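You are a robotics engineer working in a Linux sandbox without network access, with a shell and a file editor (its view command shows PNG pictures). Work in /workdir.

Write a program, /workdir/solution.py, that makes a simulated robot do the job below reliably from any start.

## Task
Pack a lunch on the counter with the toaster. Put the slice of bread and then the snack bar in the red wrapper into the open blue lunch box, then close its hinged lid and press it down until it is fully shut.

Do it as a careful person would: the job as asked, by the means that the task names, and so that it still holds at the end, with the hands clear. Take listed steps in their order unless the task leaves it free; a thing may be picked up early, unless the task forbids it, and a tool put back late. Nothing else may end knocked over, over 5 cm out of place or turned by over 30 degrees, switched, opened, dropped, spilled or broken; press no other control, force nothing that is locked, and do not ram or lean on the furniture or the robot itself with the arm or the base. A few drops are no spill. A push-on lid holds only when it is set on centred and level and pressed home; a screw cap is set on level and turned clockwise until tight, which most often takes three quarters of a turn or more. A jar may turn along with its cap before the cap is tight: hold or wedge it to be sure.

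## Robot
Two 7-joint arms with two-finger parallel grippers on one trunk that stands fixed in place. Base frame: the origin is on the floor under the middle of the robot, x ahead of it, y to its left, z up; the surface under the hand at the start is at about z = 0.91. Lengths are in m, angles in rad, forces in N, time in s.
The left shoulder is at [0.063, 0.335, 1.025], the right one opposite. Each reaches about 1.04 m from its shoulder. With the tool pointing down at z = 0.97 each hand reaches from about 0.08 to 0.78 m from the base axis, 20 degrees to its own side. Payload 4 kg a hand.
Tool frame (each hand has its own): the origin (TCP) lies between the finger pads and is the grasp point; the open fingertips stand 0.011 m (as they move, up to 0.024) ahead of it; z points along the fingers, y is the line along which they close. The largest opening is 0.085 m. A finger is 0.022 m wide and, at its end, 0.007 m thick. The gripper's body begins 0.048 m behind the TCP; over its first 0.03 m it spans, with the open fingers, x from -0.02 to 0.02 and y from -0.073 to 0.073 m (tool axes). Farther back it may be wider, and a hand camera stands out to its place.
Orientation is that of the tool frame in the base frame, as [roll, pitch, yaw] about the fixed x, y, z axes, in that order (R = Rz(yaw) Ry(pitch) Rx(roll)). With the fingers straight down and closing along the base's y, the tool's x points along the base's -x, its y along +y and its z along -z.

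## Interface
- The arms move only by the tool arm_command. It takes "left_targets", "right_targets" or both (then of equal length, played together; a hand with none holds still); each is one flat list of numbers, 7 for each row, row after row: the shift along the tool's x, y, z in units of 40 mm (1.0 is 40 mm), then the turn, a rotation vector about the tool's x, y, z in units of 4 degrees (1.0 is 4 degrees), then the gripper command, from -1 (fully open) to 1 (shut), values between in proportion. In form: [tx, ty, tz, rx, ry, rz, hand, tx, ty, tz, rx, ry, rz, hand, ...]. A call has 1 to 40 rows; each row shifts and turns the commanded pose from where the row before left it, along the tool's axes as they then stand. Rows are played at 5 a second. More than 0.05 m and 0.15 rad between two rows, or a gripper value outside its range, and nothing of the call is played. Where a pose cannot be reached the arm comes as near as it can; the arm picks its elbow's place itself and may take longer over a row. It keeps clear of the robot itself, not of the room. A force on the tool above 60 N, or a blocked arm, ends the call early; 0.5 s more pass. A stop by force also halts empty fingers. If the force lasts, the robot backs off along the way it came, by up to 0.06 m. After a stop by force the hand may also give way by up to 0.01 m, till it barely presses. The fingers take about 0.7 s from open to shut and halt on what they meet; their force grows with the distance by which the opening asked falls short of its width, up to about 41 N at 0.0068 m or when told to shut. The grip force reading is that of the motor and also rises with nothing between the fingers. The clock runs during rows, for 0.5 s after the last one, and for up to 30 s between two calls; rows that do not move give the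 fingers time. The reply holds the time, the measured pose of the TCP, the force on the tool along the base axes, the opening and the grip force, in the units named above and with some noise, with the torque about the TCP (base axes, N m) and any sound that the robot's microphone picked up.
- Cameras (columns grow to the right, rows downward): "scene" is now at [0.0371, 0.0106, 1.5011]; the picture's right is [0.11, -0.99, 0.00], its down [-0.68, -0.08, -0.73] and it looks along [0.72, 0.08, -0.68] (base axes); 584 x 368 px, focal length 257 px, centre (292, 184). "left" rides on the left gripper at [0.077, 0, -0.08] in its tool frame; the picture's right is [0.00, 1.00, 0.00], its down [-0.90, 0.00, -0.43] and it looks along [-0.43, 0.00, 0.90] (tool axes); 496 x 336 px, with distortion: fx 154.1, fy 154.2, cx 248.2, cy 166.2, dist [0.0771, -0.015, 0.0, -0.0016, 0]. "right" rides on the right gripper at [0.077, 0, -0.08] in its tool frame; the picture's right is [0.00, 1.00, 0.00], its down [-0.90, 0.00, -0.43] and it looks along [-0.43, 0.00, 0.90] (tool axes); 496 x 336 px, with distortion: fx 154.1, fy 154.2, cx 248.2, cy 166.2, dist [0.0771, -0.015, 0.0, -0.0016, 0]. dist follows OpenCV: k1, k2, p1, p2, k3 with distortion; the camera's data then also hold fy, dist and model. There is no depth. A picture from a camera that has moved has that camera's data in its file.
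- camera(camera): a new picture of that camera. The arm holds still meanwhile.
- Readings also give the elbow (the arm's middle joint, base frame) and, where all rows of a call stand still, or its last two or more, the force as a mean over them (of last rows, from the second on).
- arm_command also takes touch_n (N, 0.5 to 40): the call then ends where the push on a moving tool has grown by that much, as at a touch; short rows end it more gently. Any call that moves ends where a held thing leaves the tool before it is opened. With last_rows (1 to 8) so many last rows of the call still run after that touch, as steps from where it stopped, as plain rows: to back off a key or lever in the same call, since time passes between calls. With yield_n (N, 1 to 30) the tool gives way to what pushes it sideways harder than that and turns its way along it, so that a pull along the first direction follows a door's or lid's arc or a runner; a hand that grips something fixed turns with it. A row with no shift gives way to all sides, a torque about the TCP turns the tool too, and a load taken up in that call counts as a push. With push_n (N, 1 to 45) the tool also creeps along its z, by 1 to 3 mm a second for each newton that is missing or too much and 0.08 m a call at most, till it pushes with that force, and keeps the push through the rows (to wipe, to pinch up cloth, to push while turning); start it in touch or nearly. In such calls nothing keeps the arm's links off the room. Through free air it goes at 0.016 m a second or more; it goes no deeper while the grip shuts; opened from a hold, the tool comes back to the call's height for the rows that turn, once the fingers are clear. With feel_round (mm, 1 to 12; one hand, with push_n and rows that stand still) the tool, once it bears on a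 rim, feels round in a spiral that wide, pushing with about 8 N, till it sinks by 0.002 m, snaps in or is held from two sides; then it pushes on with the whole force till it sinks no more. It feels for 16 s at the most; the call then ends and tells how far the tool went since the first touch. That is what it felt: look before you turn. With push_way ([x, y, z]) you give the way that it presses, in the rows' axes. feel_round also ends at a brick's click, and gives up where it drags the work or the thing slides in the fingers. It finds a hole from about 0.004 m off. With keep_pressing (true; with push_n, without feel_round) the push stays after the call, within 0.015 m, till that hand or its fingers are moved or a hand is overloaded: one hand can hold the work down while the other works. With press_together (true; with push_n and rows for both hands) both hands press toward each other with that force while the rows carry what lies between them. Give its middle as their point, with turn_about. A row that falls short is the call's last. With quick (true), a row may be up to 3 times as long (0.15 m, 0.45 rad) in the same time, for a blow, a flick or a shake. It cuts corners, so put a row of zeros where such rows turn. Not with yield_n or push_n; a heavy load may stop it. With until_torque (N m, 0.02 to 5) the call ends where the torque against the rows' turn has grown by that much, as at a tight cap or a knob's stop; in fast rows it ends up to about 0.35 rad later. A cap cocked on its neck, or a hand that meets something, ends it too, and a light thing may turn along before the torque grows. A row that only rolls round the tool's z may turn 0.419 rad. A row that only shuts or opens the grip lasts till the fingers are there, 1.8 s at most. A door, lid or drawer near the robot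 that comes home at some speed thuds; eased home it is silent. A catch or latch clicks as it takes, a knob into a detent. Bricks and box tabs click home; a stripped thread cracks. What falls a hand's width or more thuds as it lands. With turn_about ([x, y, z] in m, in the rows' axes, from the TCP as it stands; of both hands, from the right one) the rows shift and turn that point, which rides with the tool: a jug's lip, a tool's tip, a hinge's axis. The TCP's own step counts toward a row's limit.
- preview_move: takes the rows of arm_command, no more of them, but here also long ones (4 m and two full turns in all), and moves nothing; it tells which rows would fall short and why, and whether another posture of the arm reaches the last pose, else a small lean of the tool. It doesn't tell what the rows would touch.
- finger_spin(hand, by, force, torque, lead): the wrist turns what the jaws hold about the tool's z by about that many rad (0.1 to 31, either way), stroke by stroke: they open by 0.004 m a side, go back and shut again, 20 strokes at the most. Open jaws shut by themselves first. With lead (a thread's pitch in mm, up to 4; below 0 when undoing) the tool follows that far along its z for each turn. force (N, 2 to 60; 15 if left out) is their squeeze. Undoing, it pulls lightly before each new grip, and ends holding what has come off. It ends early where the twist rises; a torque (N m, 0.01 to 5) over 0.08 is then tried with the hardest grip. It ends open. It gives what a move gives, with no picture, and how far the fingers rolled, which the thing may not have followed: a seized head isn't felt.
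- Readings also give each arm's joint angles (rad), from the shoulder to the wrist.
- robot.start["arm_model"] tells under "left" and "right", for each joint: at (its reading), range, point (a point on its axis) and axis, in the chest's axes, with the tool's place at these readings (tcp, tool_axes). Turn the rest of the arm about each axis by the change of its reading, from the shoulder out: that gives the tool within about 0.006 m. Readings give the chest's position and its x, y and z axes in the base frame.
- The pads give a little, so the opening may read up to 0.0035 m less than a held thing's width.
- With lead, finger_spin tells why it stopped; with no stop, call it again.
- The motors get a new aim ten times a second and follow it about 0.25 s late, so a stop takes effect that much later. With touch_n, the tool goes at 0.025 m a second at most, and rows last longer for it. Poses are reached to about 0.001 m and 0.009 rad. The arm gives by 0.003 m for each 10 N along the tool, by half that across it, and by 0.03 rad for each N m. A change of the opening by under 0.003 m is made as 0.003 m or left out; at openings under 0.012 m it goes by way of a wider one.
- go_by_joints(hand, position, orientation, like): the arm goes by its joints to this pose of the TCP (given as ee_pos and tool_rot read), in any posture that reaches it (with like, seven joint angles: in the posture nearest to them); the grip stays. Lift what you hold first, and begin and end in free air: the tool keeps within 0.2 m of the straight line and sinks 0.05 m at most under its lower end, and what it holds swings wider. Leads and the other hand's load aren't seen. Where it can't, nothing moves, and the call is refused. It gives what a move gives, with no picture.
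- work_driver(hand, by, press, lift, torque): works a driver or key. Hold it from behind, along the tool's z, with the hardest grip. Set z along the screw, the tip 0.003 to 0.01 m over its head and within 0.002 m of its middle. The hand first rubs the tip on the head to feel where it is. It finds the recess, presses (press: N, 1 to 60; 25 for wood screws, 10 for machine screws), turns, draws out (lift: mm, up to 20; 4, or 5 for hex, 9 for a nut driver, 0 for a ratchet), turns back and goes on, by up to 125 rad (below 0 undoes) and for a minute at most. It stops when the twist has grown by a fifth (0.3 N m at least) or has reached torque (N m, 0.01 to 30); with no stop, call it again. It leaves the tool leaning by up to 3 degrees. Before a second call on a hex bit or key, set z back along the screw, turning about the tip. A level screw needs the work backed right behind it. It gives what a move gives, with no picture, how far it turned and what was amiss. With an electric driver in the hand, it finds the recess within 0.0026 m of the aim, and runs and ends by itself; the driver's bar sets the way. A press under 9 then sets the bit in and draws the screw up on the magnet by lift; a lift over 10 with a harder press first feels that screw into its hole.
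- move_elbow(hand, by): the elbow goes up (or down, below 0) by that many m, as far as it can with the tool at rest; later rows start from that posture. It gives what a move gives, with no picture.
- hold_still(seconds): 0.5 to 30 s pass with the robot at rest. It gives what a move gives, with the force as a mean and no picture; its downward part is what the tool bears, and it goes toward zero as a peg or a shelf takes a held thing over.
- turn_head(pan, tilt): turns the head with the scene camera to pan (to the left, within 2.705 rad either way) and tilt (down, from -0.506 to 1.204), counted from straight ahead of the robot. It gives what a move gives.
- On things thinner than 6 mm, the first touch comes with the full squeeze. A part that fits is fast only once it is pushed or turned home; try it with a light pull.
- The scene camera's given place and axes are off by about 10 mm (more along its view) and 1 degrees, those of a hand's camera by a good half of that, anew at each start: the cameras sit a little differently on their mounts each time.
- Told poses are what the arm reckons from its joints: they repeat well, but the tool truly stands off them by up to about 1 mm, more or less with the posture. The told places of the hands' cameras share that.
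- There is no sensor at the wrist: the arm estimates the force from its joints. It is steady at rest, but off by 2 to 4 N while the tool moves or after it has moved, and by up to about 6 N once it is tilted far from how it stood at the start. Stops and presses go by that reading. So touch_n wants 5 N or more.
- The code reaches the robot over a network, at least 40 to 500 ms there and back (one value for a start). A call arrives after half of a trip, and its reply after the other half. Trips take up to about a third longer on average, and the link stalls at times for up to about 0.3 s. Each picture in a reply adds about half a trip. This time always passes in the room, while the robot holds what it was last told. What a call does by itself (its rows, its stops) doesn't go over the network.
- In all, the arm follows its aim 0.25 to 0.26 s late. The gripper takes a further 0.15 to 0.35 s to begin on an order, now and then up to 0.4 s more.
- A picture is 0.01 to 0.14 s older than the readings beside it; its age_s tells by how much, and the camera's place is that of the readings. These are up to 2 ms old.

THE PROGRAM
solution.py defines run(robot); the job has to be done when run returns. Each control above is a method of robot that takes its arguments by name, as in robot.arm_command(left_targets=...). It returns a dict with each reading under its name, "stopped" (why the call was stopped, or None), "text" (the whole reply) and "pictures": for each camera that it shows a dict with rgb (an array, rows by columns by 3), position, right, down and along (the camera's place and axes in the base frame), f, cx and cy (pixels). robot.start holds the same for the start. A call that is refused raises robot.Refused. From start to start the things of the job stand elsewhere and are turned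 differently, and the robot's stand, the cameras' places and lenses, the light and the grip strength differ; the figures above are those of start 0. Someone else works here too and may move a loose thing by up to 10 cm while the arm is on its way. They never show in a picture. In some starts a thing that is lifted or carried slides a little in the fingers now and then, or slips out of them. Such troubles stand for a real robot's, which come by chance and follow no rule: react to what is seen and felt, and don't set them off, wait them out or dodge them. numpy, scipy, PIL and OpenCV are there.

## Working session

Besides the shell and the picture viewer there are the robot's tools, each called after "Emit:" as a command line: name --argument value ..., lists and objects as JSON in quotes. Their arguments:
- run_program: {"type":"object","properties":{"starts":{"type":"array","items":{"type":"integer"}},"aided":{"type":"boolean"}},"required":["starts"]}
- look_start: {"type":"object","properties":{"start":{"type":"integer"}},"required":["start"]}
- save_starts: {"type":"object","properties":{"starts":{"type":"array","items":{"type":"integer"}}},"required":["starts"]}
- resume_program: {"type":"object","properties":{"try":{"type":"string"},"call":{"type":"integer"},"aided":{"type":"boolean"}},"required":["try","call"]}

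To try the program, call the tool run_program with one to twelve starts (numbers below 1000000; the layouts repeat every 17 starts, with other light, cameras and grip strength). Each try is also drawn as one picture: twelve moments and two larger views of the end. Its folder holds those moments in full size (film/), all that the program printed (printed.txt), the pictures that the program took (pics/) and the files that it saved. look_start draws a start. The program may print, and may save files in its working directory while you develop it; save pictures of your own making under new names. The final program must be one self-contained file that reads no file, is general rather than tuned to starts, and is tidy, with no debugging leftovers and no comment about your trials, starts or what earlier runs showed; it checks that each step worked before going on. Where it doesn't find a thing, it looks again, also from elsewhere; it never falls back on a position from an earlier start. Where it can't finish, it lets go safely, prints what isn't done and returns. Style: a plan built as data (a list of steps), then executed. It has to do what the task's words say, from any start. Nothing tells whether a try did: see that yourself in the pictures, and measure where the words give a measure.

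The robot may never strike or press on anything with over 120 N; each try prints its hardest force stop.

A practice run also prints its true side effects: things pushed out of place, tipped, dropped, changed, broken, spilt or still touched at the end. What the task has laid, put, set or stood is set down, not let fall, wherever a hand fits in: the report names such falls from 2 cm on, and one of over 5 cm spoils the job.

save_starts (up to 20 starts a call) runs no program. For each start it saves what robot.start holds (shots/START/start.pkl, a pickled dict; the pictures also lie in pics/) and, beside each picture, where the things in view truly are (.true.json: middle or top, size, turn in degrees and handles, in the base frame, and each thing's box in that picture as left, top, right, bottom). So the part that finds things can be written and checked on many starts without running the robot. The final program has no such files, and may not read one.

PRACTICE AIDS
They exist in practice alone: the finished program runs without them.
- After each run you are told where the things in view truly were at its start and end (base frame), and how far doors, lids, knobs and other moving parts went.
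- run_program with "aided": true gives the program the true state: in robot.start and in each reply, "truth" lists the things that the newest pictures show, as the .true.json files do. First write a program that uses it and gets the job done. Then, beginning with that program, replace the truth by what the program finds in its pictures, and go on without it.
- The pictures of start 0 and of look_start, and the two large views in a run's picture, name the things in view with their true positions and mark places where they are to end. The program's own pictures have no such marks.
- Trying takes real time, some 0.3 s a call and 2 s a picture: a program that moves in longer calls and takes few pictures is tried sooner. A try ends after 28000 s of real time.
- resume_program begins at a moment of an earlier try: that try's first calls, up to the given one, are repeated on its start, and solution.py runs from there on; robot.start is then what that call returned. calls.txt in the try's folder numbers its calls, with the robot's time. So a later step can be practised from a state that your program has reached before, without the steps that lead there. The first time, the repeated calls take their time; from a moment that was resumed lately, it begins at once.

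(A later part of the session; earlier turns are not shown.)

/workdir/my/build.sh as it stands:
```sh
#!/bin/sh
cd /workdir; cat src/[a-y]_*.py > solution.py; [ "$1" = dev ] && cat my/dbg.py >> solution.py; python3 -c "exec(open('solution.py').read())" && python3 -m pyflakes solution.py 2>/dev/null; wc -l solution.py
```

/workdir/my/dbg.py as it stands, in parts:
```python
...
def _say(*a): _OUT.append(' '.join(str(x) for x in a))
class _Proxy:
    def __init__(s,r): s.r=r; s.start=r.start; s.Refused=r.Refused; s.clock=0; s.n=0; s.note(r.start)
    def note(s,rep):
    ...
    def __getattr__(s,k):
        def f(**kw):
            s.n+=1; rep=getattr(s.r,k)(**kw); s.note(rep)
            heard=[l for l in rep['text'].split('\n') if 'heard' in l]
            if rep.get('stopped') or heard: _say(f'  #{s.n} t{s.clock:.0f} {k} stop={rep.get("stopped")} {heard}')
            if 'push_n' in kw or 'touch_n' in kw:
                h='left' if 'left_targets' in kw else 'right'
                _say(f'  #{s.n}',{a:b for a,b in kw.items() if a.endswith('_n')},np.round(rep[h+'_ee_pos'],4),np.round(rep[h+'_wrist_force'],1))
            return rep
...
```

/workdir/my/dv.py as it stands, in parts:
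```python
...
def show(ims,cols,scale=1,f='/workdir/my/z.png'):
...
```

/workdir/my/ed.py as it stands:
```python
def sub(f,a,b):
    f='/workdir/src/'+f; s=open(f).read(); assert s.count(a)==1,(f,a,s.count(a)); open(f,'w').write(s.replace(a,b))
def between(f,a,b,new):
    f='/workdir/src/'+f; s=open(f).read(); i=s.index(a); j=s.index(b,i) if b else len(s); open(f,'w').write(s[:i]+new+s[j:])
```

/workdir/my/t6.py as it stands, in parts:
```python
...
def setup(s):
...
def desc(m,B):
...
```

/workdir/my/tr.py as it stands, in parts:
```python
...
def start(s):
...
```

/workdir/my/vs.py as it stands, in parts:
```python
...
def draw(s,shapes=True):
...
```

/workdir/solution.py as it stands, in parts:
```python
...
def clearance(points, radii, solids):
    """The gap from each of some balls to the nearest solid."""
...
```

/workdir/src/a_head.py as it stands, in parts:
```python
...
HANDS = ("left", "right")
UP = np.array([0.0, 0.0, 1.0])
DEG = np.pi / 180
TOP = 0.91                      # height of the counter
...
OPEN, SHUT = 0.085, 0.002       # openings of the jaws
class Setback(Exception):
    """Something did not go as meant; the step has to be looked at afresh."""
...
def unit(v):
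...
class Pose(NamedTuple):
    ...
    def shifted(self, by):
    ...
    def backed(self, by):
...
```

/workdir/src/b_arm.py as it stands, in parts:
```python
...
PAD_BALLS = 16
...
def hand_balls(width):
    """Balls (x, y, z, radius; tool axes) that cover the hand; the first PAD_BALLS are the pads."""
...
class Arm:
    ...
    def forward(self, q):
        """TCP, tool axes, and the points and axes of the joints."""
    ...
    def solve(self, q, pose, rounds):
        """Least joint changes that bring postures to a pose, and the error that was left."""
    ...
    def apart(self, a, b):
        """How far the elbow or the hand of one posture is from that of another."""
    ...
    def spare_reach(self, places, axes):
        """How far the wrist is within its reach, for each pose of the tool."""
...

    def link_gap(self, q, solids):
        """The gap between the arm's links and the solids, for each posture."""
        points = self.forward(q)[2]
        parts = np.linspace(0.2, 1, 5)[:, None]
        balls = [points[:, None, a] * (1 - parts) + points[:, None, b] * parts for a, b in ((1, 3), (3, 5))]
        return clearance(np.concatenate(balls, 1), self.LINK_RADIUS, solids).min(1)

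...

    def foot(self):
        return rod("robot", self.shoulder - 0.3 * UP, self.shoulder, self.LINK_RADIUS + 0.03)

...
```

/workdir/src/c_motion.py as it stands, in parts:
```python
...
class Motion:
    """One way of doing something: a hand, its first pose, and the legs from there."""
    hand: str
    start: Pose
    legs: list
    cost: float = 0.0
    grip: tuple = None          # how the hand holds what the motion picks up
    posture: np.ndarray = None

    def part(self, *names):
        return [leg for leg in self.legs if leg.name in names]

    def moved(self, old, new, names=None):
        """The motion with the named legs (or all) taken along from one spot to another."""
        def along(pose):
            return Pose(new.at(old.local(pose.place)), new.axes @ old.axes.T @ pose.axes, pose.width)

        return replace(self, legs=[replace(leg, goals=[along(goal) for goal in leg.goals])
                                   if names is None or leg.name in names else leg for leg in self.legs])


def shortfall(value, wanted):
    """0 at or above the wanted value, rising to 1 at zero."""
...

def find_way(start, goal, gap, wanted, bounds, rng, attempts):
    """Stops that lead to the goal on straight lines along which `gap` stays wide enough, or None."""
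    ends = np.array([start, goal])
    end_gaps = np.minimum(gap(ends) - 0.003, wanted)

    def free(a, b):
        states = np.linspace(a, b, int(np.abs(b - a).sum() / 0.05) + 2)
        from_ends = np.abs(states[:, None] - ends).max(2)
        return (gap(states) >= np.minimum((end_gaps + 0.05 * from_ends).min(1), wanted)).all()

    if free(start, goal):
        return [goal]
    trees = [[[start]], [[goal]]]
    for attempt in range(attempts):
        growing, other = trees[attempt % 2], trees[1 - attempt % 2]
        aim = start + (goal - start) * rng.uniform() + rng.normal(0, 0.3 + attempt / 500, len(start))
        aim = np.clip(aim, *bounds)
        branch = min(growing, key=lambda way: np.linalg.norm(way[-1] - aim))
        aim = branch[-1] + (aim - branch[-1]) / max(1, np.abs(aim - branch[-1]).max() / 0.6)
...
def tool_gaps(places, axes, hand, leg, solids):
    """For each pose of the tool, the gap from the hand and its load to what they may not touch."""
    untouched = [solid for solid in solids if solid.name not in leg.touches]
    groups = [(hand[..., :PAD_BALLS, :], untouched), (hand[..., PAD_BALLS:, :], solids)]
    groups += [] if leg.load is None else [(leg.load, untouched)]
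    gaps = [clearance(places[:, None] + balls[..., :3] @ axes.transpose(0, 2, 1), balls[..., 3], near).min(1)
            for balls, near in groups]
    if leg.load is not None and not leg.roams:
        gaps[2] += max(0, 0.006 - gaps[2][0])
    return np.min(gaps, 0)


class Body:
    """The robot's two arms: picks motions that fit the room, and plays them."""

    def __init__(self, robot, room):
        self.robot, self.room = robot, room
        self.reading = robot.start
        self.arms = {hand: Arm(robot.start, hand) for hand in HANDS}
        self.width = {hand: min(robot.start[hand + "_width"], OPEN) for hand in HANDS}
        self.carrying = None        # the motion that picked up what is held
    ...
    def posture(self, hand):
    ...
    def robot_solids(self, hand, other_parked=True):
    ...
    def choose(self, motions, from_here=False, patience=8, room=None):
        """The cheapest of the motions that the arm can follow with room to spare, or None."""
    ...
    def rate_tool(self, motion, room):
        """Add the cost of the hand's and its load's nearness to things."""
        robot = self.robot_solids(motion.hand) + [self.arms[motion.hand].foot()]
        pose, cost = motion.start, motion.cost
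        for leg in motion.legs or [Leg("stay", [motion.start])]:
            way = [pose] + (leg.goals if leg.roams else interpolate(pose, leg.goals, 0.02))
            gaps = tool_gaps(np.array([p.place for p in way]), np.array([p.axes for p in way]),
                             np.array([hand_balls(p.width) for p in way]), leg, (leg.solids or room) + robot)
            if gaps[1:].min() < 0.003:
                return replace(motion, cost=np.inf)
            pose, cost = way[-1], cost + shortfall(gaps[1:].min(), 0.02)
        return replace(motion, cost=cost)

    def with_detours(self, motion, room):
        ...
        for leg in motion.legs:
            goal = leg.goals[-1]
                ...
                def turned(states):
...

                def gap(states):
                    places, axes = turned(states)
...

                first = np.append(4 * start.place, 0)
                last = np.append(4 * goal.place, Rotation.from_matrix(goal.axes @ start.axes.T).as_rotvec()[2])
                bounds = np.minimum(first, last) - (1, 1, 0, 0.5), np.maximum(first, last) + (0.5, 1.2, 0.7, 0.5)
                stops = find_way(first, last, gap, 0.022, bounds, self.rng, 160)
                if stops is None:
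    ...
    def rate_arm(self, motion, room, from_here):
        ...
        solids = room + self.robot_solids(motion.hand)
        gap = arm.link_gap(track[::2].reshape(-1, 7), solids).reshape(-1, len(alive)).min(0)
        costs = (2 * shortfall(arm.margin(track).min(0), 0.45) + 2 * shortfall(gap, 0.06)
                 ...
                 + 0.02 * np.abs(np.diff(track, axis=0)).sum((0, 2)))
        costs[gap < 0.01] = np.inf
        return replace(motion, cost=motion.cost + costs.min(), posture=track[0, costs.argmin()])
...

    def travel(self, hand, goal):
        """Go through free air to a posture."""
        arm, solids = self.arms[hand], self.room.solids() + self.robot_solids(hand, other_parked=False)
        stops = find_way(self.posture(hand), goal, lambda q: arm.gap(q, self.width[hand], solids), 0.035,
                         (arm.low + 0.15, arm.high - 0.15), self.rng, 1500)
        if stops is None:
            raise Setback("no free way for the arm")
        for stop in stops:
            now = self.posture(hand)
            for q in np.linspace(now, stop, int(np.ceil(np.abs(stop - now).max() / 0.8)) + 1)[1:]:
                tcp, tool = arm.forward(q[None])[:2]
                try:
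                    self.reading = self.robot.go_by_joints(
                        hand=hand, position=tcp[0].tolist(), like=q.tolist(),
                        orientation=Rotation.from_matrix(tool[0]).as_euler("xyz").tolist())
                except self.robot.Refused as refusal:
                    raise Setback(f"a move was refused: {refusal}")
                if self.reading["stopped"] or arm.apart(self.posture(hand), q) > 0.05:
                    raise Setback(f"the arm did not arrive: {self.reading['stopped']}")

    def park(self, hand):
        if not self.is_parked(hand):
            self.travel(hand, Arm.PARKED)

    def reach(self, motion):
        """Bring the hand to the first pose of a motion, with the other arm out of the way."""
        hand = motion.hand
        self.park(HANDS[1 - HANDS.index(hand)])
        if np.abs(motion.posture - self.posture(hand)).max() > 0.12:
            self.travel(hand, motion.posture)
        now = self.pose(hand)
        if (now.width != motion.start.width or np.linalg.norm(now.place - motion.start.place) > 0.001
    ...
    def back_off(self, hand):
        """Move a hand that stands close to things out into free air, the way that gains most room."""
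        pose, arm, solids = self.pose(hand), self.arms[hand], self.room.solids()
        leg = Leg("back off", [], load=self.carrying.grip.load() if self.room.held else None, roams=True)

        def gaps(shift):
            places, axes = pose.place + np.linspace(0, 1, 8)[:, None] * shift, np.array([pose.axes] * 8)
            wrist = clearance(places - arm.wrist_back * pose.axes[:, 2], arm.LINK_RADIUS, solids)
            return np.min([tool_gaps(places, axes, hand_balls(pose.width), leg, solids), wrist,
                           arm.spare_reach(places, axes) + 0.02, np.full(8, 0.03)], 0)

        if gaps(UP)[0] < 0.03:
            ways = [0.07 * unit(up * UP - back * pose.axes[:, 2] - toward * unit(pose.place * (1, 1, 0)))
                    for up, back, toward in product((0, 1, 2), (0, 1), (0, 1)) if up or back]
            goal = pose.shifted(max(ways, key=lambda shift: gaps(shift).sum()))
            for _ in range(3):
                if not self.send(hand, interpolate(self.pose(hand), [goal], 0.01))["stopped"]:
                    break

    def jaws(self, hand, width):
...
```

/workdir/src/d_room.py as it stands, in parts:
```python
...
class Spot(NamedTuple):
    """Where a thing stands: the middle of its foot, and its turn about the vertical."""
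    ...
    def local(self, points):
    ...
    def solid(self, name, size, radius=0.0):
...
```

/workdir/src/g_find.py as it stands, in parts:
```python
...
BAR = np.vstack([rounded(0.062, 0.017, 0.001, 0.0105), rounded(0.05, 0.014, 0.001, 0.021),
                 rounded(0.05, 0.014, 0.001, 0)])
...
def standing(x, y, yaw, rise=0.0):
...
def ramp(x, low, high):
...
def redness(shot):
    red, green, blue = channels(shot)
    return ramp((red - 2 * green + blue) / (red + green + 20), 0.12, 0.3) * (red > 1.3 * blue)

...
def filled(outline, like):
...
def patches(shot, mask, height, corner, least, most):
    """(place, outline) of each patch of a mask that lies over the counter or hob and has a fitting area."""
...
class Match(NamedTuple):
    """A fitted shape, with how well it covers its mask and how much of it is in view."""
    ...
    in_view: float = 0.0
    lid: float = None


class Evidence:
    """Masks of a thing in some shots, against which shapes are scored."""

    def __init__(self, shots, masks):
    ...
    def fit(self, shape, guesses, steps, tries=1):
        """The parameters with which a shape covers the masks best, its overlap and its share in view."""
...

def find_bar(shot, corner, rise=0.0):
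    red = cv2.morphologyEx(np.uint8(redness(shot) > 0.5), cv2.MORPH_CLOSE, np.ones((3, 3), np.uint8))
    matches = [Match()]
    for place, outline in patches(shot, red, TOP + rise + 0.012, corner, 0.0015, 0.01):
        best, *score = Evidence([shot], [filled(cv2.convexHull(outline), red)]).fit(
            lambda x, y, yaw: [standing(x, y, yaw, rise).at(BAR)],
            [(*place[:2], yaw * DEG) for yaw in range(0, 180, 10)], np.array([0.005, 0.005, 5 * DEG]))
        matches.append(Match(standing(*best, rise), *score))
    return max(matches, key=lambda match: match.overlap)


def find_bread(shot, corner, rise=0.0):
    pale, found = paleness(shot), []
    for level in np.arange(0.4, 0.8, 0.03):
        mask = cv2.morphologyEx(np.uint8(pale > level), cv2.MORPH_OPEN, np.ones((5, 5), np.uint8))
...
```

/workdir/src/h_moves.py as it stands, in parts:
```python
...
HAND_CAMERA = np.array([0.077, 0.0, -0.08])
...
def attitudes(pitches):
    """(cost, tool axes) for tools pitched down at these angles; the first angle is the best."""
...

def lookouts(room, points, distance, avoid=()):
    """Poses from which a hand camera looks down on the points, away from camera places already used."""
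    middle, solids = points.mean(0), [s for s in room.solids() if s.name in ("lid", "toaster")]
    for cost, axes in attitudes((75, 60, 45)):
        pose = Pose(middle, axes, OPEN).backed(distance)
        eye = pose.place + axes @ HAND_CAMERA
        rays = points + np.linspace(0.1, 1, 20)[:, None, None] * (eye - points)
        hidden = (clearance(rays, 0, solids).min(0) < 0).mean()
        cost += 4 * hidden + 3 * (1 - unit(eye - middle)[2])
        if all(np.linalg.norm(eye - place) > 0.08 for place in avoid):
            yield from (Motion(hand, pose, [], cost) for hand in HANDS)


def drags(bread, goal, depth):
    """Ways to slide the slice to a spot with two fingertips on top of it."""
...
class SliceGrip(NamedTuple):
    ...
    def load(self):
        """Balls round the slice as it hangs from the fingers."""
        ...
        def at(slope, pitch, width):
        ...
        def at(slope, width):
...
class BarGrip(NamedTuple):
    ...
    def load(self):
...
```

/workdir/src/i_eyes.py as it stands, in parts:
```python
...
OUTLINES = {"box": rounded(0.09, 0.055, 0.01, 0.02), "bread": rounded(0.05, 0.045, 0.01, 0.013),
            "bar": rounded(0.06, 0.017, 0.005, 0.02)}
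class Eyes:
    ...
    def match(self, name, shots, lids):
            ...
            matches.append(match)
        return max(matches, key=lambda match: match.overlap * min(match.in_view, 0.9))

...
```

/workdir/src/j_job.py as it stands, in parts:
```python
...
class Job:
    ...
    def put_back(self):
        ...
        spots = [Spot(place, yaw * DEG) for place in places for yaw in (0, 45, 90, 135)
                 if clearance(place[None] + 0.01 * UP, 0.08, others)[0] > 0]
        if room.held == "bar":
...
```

```bash
cd /workdir/my; export OMP_NUM_THREADS=1; python3 - <<'E'
from ed import *
between('b_arm.py','    def link_gap(','    def foot(','''    def link_gaps(self, q, solids):
        """For each posture, the gap from the arm's links to each solid."""
        points = self.forward(q)[2]
        parts = np.linspace(0.2, 1, 5)[:, None]
        balls = [points[:, None, a] * (1 - parts) + points[:, None, b] * parts for a, b in ((1, 3), (3, 5))]
        return gaps(np.concatenate(balls, 1), self.LINK_RADIUS, solids)

    def gaps(self, q, balls, solids):
        """For each posture, the gaps to each solid from the balls of the hand and from the links."""
        tcp, tool = self.forward(q)[:2]
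        points = tcp[:, None] + balls[:, :3] @ tool.transpose(0, 2, 1)
        return np.hstack([gaps(points, balls[:, 3], solids + [self.foot()]), self.link_gaps(q, solids)])

''')
sub('c_motion.py','''    posture: np.ndarray = None
''','''    spare: float = 0.003        # the least gap that the hand has to keep
    posture: np.ndarray = None
''')
between('c_motion.py','def find_way(','    if free(start, goal):','''def find_way(start, goal, gaps_at, wanted, bounds, rng, attempts):
    """Stops that lead to the goal on straight lines along which every gap stays wide enough, or None.

    A gap that is narrow at one of the ends only has to widen with the distance from there.
    """
    ends = np.array([start, goal])
    end_gaps = gaps_at(ends) - 0.003

    def free(a, b):
        states = np.linspace(a, b, int(np.abs(b - a).sum() / 0.05) + 2)
        from_ends = np.abs(states[:, None] - ends).max(2, keepdims=True)
        return (gaps_at(states) >= np.minimum((end_gaps + 0.05 * from_ends).min(1), wanted)).all()

''')
between('c_motion.py','    """For each pose of the tool, the gap from','class Body:','''    """For each pose of the tool, the gaps from the hand and its load to what they may not touch."""
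    untouched = [solid for solid in solids if solid.name not in leg.touches]
    groups = [(hand[..., :PAD_BALLS, :], untouched), (hand[..., PAD_BALLS:, :], solids)]
    groups += [] if leg.load is None else [(leg.load, untouched)]
    found = [gaps(places[:, None] + balls[..., :3] @ axes.transpose(0, 2, 1), balls[..., 3], near)
             for balls, near in groups]
    if leg.load is not None and not leg.roams:
        found[2] += np.maximum(0, 0.006 - found[2][0])
    return np.hstack(found)


''')
between('c_motion.py','            gaps = tool_gaps(np.array([p.place','        return replace(motion, cost=cost)\n','''            gap = tool_gaps(np.array([p.place for p in way]), np.array([p.axes for p in way]),
                            np.array([hand_balls(p.width) for p in way]), leg, (leg.solids or room) + robot)[1:].min()
            if gap < motion.spare:
                return replace(motion, cost=np.inf)
            pose, cost = way[-1], cost + shortfall(gap, motion.spare + 0.017)
''')
between('c_motion.py','                def gap(states):','                first = np.append','''                def gaps_at(states):
                    places, axes = turned(states)
                    wrists = (places - arm.wrist_back * axes[..., 2])[:, None]
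                    return np.column_stack([tool_gaps(places, axes, hand_balls(goal.width), leg, solids),
                                            gaps(wrists, arm.LINK_RADIUS, solids),
                                            arm.spare_reach(places, axes) + 0.02])

''')
sub('c_motion.py','find_way(first, last, gap, 0.022','find_way(first, last, gaps_at, 0.022')
sub('c_motion.py','gap = arm.link_gap(track[::2].reshape(-1, 7), solids).reshape(-1, len(alive)).min(0)','gap = arm.link_gaps(track[::2].reshape(-1, 7), solids).min(1).reshape(-1, len(alive)).min(0)')
sub('c_motion.py','costs[gap < 0.01] = np.inf','costs[gap < motion.spare + 0.007] = np.inf')
between('c_motion.py','    def travel(','    def park(','''    def travel(self, hand, goal):
        """Go through free air to a posture, planning afresh wherever the arm does not take the planned way."""
        arm, solids = self.arms[hand], self.room.solids() + self.robot_solids(hand, other_parked=False)
        balls = hand_balls(self.width[hand])
        for stride in (0.7, 0.4, 0.25):
            stops = find_way(self.posture(hand), goal, lambda q: arm.gaps(q, balls, solids), 0.035,
                             (arm.low + 0.15, arm.high - 0.15), self.rng, 1200)
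            if stops is None:
                self.back_off(hand)
            elif all(self.swing(hand, stop, stride) for stop in stops):
                return
        raise Setback("the arm found no free way")

    def swing(self, hand, goal, stride):
        """Turn the joints evenly to a posture, in strides; tell whether the arm came there."""
        arm, now = self.arms[hand], self.posture(hand)
        for q in np.linspace(now, goal, int(np.ceil(np.abs(goal - now).max() / stride)) + 1)[1:]:
            tcp, tool = arm.forward(q[None])[:2]
            try:
                self.reading = self.robot.go_by_joints(
                    hand=hand, position=tcp[0].tolist(), like=q.tolist(),
                    orientation=Rotation.from_matrix(tool[0]).as_euler("xyz").tolist())
            except self.robot.Refused:
                return False
            if self.reading["stopped"]:
                raise Setback(f"the arm did not arrive: {self.reading['stopped']}")
            if arm.apart(self.posture(hand), q) > 0.04:
                return False
        return True

''')
between('c_motion.py','        pose, arm, solids = self.pose(hand), self.arms[hand], self.room.solids()\n','            for _ in range(3):','''        pose, arm, solids = self.pose(hand), self.arms[hand], self.room.solids()
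        balls = hand_balls(pose.width)
        if self.room.held and hand == self.carrying.hand:
            balls = np.vstack([balls, self.carrying.grip.load()])

        def crowding(shift):
            track = [self.posture(hand)[None]]
            for part in np.linspace(0, 1, 8)[1:]:
                track.append(arm.solve(track[-1], pose.shifted(part * shift), 3)[0])
            beyond = arm.spare_reach((pose.place + shift)[None], pose.axes[None])[0] < 0
            return shortfall(arm.gaps(np.vstack(track), balls, solids), 0.03).sum() + 10 * beyond

        if crowding(np.zeros(3)) > 0:
            ways = [0.07 * unit(up * UP - back * pose.axes[:, 2] - toward * unit(pose.place * (1, 1, 0)))
                    for up, back, toward in product((0, 1, 2), (0, 1), (0, 1)) if up or back or toward]
            goal = pose.shifted(min(ways, key=crowding))
''')
between('h_moves.py','def lookouts(','def drags(','''def lookouts(room, points, distance, avoid=()):
    """Poses from which a hand camera looks down on the points, away from camera places already used."""
    middle, solids = points.mean(0), [s for s in room.solids() if s.name in ("lid", "toaster")]
    for (cost, axes), farther, aside in product(attitudes((75, 60, 45)), (0, 0.06, 0.12), (0, 0.07)):
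        pose = Pose(middle - aside * axes[:, 0], axes, OPEN).backed(distance + farther)
        eye = pose.place + axes @ HAND_CAMERA
        rays = points[:, None] + np.linspace(0.1, 1, 20)[:, None] * (eye - points[:, None])
        hidden = (gaps(rays, 0, solids).min(1) < 0).mean()
        cost += 4 * hidden + 3 * (1 - unit(eye - middle)[2]) + 3 * (farther + aside)
        if hidden < 0.4 and all(np.linalg.norm(eye - place) > 0.08 for place in avoid):
            yield from (Motion(hand, pose, [], cost, spare=0.025) for hand in HANDS)


''')
sub('j_job.py','if clearance(place[None] + 0.01 * UP, 0.08, others)[0] > 0]','if gaps(place[None] + 0.01 * UP, 0.08, others).min() > 0]')
between('g_find.py','def find_bar(','def find_bread(','''def find_bar(shot, corner, rise=0.0):
    matches, red = [Match()], redness(shot)
    for level in (0.2, 0.26):
        mask = cv2.morphologyEx(np.uint8(red > level), cv2.MORPH_OPEN, np.ones((3, 3), np.uint8))
        mask = cv2.morphologyEx(mask, cv2.MORPH_CLOSE, np.ones((7, 7), np.uint8))
        for place, outline in patches(shot, mask, TOP + rise + 0.012, corner, 0.0015, 0.01):
            best, *score = Evidence([shot], [filled(cv2.convexHull(outline), mask)]).fit(
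                lambda x, y, yaw: [standing(x, y, yaw, rise).at(BAR)],
                [(*place[:2], yaw * DEG) for yaw in range(0, 180, 10)], np.array([0.005, 0.005, 5 * DEG]))
            matches.append(Match(standing(*best, rise), *score))
    return max(matches, key=lambda match: match.overlap)


''')
sub('g_find.py','return ramp((red - 2 * green + blue) / (red + green + 20), 0.12, 0.3) * (red > 1.3 * blue)','return (red - 2 * green + blue) / (red + green + 20) * (red > 1.3 * blue)')
E
python3 - <<'E'
s=open('dbg.py').read()
s=s.replace('''            s.n+=1; rep=getattr(s.r,k)(**kw); s.note(rep)
''','''            s.n+=1; t0=s.clock
            try: rep=getattr(s.r,k)(**kw)
            except s.Refused as e: _say(f'  #{s.n} REFUSED {k} {e}',np.round(s.q.get(kw.get('hand'),[]),2),np.round(kw.get('like',[]),2)); raise
            s.note(rep)
            if k=='go_by_joints':
                q=np.array(rep[kw['hand']+'_joint angles'])
                if np.abs(q-kw['like']).max()>0.1: _say(f'  #{s.n} joints {kw["hand"][0]} {s.clock-t0:.1f}s from',np.round(s.q.get(kw['hand'],[]),2),'like',np.round(kw['like'],2),'got',np.round(q,2))
            s.q={h:rep[h+'_joint angles'] for h in HANDS}
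''').replace('s.clock=0; s.n=0;','s.clock=0; s.n=0; s.q={};')
s+='''
_ofollow=Body.follow
def _follow(b,h,*legs,**o):
    for leg in legs:
        try: _ofollow(b,h,leg,**o)
        finally:
            g=b.carrying.grip if b.carrying else None; p=b.pose(h); t=_T.get('slice of bread')
            if t and 'corners' in t and p.width<0.066 and abs(p.axes[2,0])<0.5 and abs(p.axes[2,1])>0.25 and leg.name in('lift','close','clear','carry','lower','flatten','draw'):
                c=(np.array(t['corners'])-p.place)@p.axes*1000; c=c[np.argsort(c[:,2])]
                _say(f'      {leg.name} #{b.robot.n} slice',*[np.int32(np.round(x)) for x in c],'w',b.reading[h+'_width'])
            if g is not None and b.room.held=='bar' and 'snack bar' in _T:
                _say(f'      {leg.name} #{b.robot.n} bar off',np.round(((np.array(_T['snack bar']['centre'])-p.place)@p.axes-g.place-g.axes[:,2]*0.0105)*1000),_T['snack bar']['tilt'])
Body.follow=_follow
_orun=run
def run(robot):
    robot_=robot
    _orun(robot)
'''
s=s.replace('''_orun=run
def run(robot):
    robot_=robot
    _orun(robot)
''','')
open('dbg.py','w').write(s)
E
./build.sh dev; cat > q8.py <<'E'
from t6 import *
for s in range(17):
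    room,B=setup(s); t=time.time(); room.bread=Spot(room.box.at((0.039,0,0.003)),room.box.yaw); out=[]; used=[]
    for i in range(3):
        m=B.choose(lookouts(room,room.bread.at(OUTLINES['bread']),0.14,used)); out.append(desc(m,B))
        if m: used.append(m.start.place+m.start.axes@HAND_CAMERA); out.append(str(np.round(room.box.local(used[-1]),2)))
    print(s,*out,f'{time.time()-t:.0f}s')
E
python3 q8.py;  python3 - <<'E'
from vs import *
S=load('020_start3'); U=load('020_start6'); V=load('020_start5')
show([draw(S[n]) for n in (69,88,108)]+[draw(U[49]),draw(U[59]),draw(V[69])],3)
E
```

```text
1798 solution.py
0 l c0.47 az-90 p60 [ 0.04 -0.04  0.25] l c1.14 az-30 p60 [ 0.1  -0.04  0.3 ] l c1.21 az0 p45 [0.14 0.   0.23] 1s
1 l c0.45 az-90 p60 [ 0.06 -0.04  0.25] l c0.93 az-30 p60 [ 0.11 -0.01  0.3 ] l c1.04 az-90 p60 [ 0.08 -0.09  0.35] 1s
2 l c1.32 az0 p60 [-0.04  0.07  0.35] l c0.98 az-60 p60 [0.06 0.1  0.35] l c1.50 az0 p60 [-0.14  0.05  0.31] 1s
3 l c0.53 az-90 p75 [ 0.04 -0.    0.31] l c0.80 az-90 p75 [0.07 0.09 0.23] l c0.83 az-120 p75 [ 0.09 -0.01  0.23] 1s
4 l c0.72 az-60 p60 [-0.   -0.    0.25] l c1.12 az0 p60 [ 0.01 -0.07  0.3 ] l c1.00 az-60 p60 [-0.07 -0.08  0.21] 1s
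5 l c1.00 az-60 p60 [0.13 0.05 0.35] l c1.08 az-60 p60 [0.13 0.06 0.21] l c1.14 az-30 p60 [0.1  0.13 0.26] 1s
6 l c0.44 az-90 p60 [ 0.04 -0.04  0.25] l c1.02 az0 p60 [0.11 0.01 0.3 ] l c1.04 az-30 p45 [ 0.13 -0.04  0.23] 1s
7 l c0.62 az-90 p60 [ 0.03 -0.04  0.25] l c2.38 az30 p75 [0.09 0.02 0.23] l c0.81 az-30 p60 [ 0.09 -0.05  0.3 ] 1s
8 l c0.53 az-60 p75 [ 0.04 -0.02  0.25] l c0.91 az-60 p75 [0.04 0.01 0.36] l c1.46 az-90 p75 [0.03 0.11 0.29] 1s
9 l c0.96 az0 p75 [0.02 0.01 0.25] l c0.96 az0 p75 [0.12 0.05 0.23] l c1.03 az-90 p75 [ 0.09 -0.08  0.23] 1s
10 l c0.31 az-90 p75 [0.02 0.01 0.25] l c0.57 az-90 p75 [0.12 0.05 0.23] l c0.82 az-60 p75 [0.05 0.   0.36] 1s
11 l c0.44 az-90 p60 [ 0.04 -0.04  0.25] l c1.02 az0 p60 [ 0.11 -0.    0.3 ] l c0.99 az-30 p45 [ 0.12 -0.06  0.23] 1s
12 l c0.44 az-90 p60 [ 0.05 -0.04  0.25] l c1.05 az0 p60 [0.11 0.01 0.3 ] l c1.03 az-30 p45 [ 0.13 -0.03  0.23] 1s
13 l c0.44 az-90 p60 [ 0.07 -0.03  0.25] l c1.06 az-30 p60 [0.11 0.03 0.3 ] l c0.96 az-90 p60 [ 0.12 -0.07  0.35] 1s
14 l c0.51 az-60 p60 [ 0.05 -0.04  0.25] l c1.20 az30 p60 [0.11 0.02 0.3 ] l c1.12 az0 p45 [ 0.14 -0.03  0.23] 1s
15 l c0.82 az0 p60 [-0.   -0.02  0.25] l c1.31 az0 p60 [-0.06 -0.04  0.35] l c1.10 az-90 p60 [-0.    0.1   0.35] 1s
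16 l c1.19 az30 p60 [-0.   -0.01  0.25] l c0.99 az-60 p60 [0.02 0.1  0.35] l c1.20 az0 p60 [-0.09 -0.04  0.21] 1s
```

View /workdir/my/z.png

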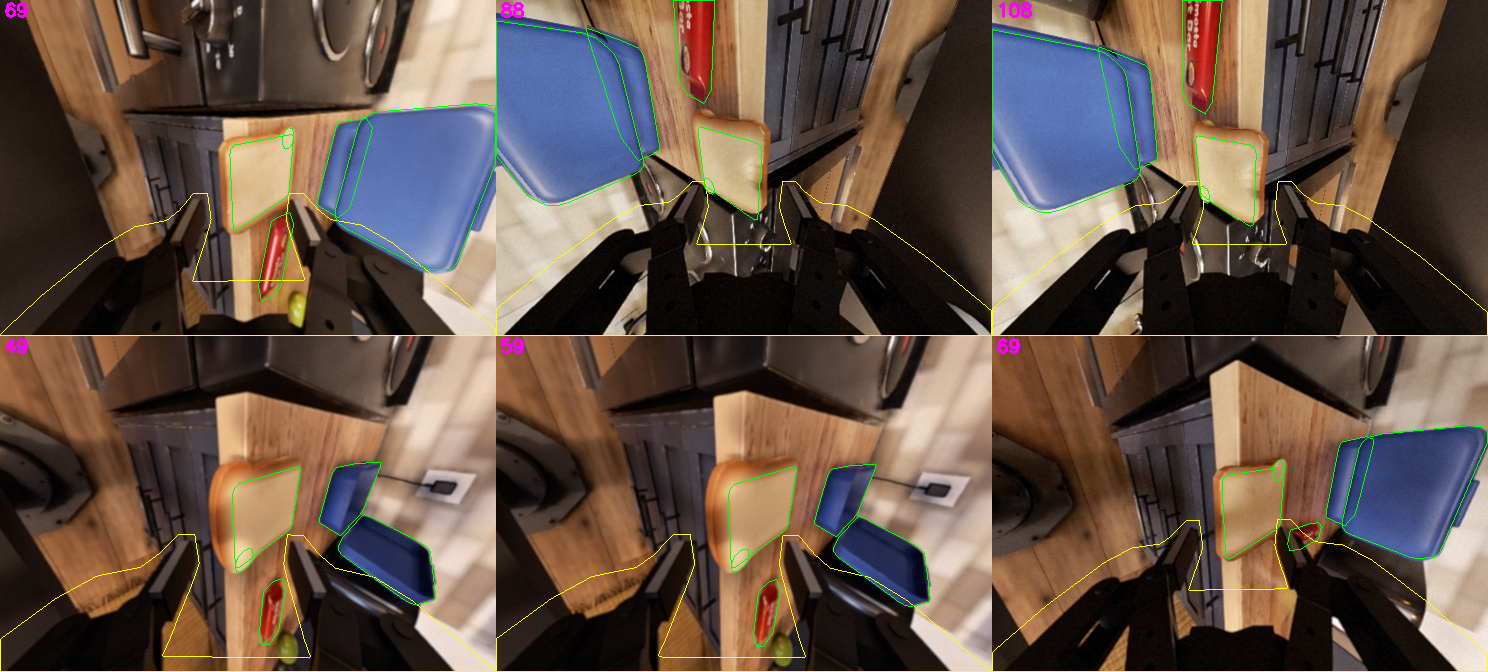

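```bash
cd /workdir/my; export OMP_NUM_THREADS=1; python3 - <<'E'
from ed import *
sub('g_find.py','''    lid: float = None

''','''    lid: float = None

    def worth(self):
        return self.overlap * min(self.in_view, 0.9)

''')
s=open('/workdir/src/g_find.py').read().replace('key=lambda match: match.overlap)','key=Match.worth)'); open('/workdir/src/g_find.py','w').write(s)
sub('i_eyes.py','key=lambda match: match.overlap * min(match.in_view, 0.9))','key=Match.worth)')
E
./build.sh dev
```

```text
1801 solution.py
```

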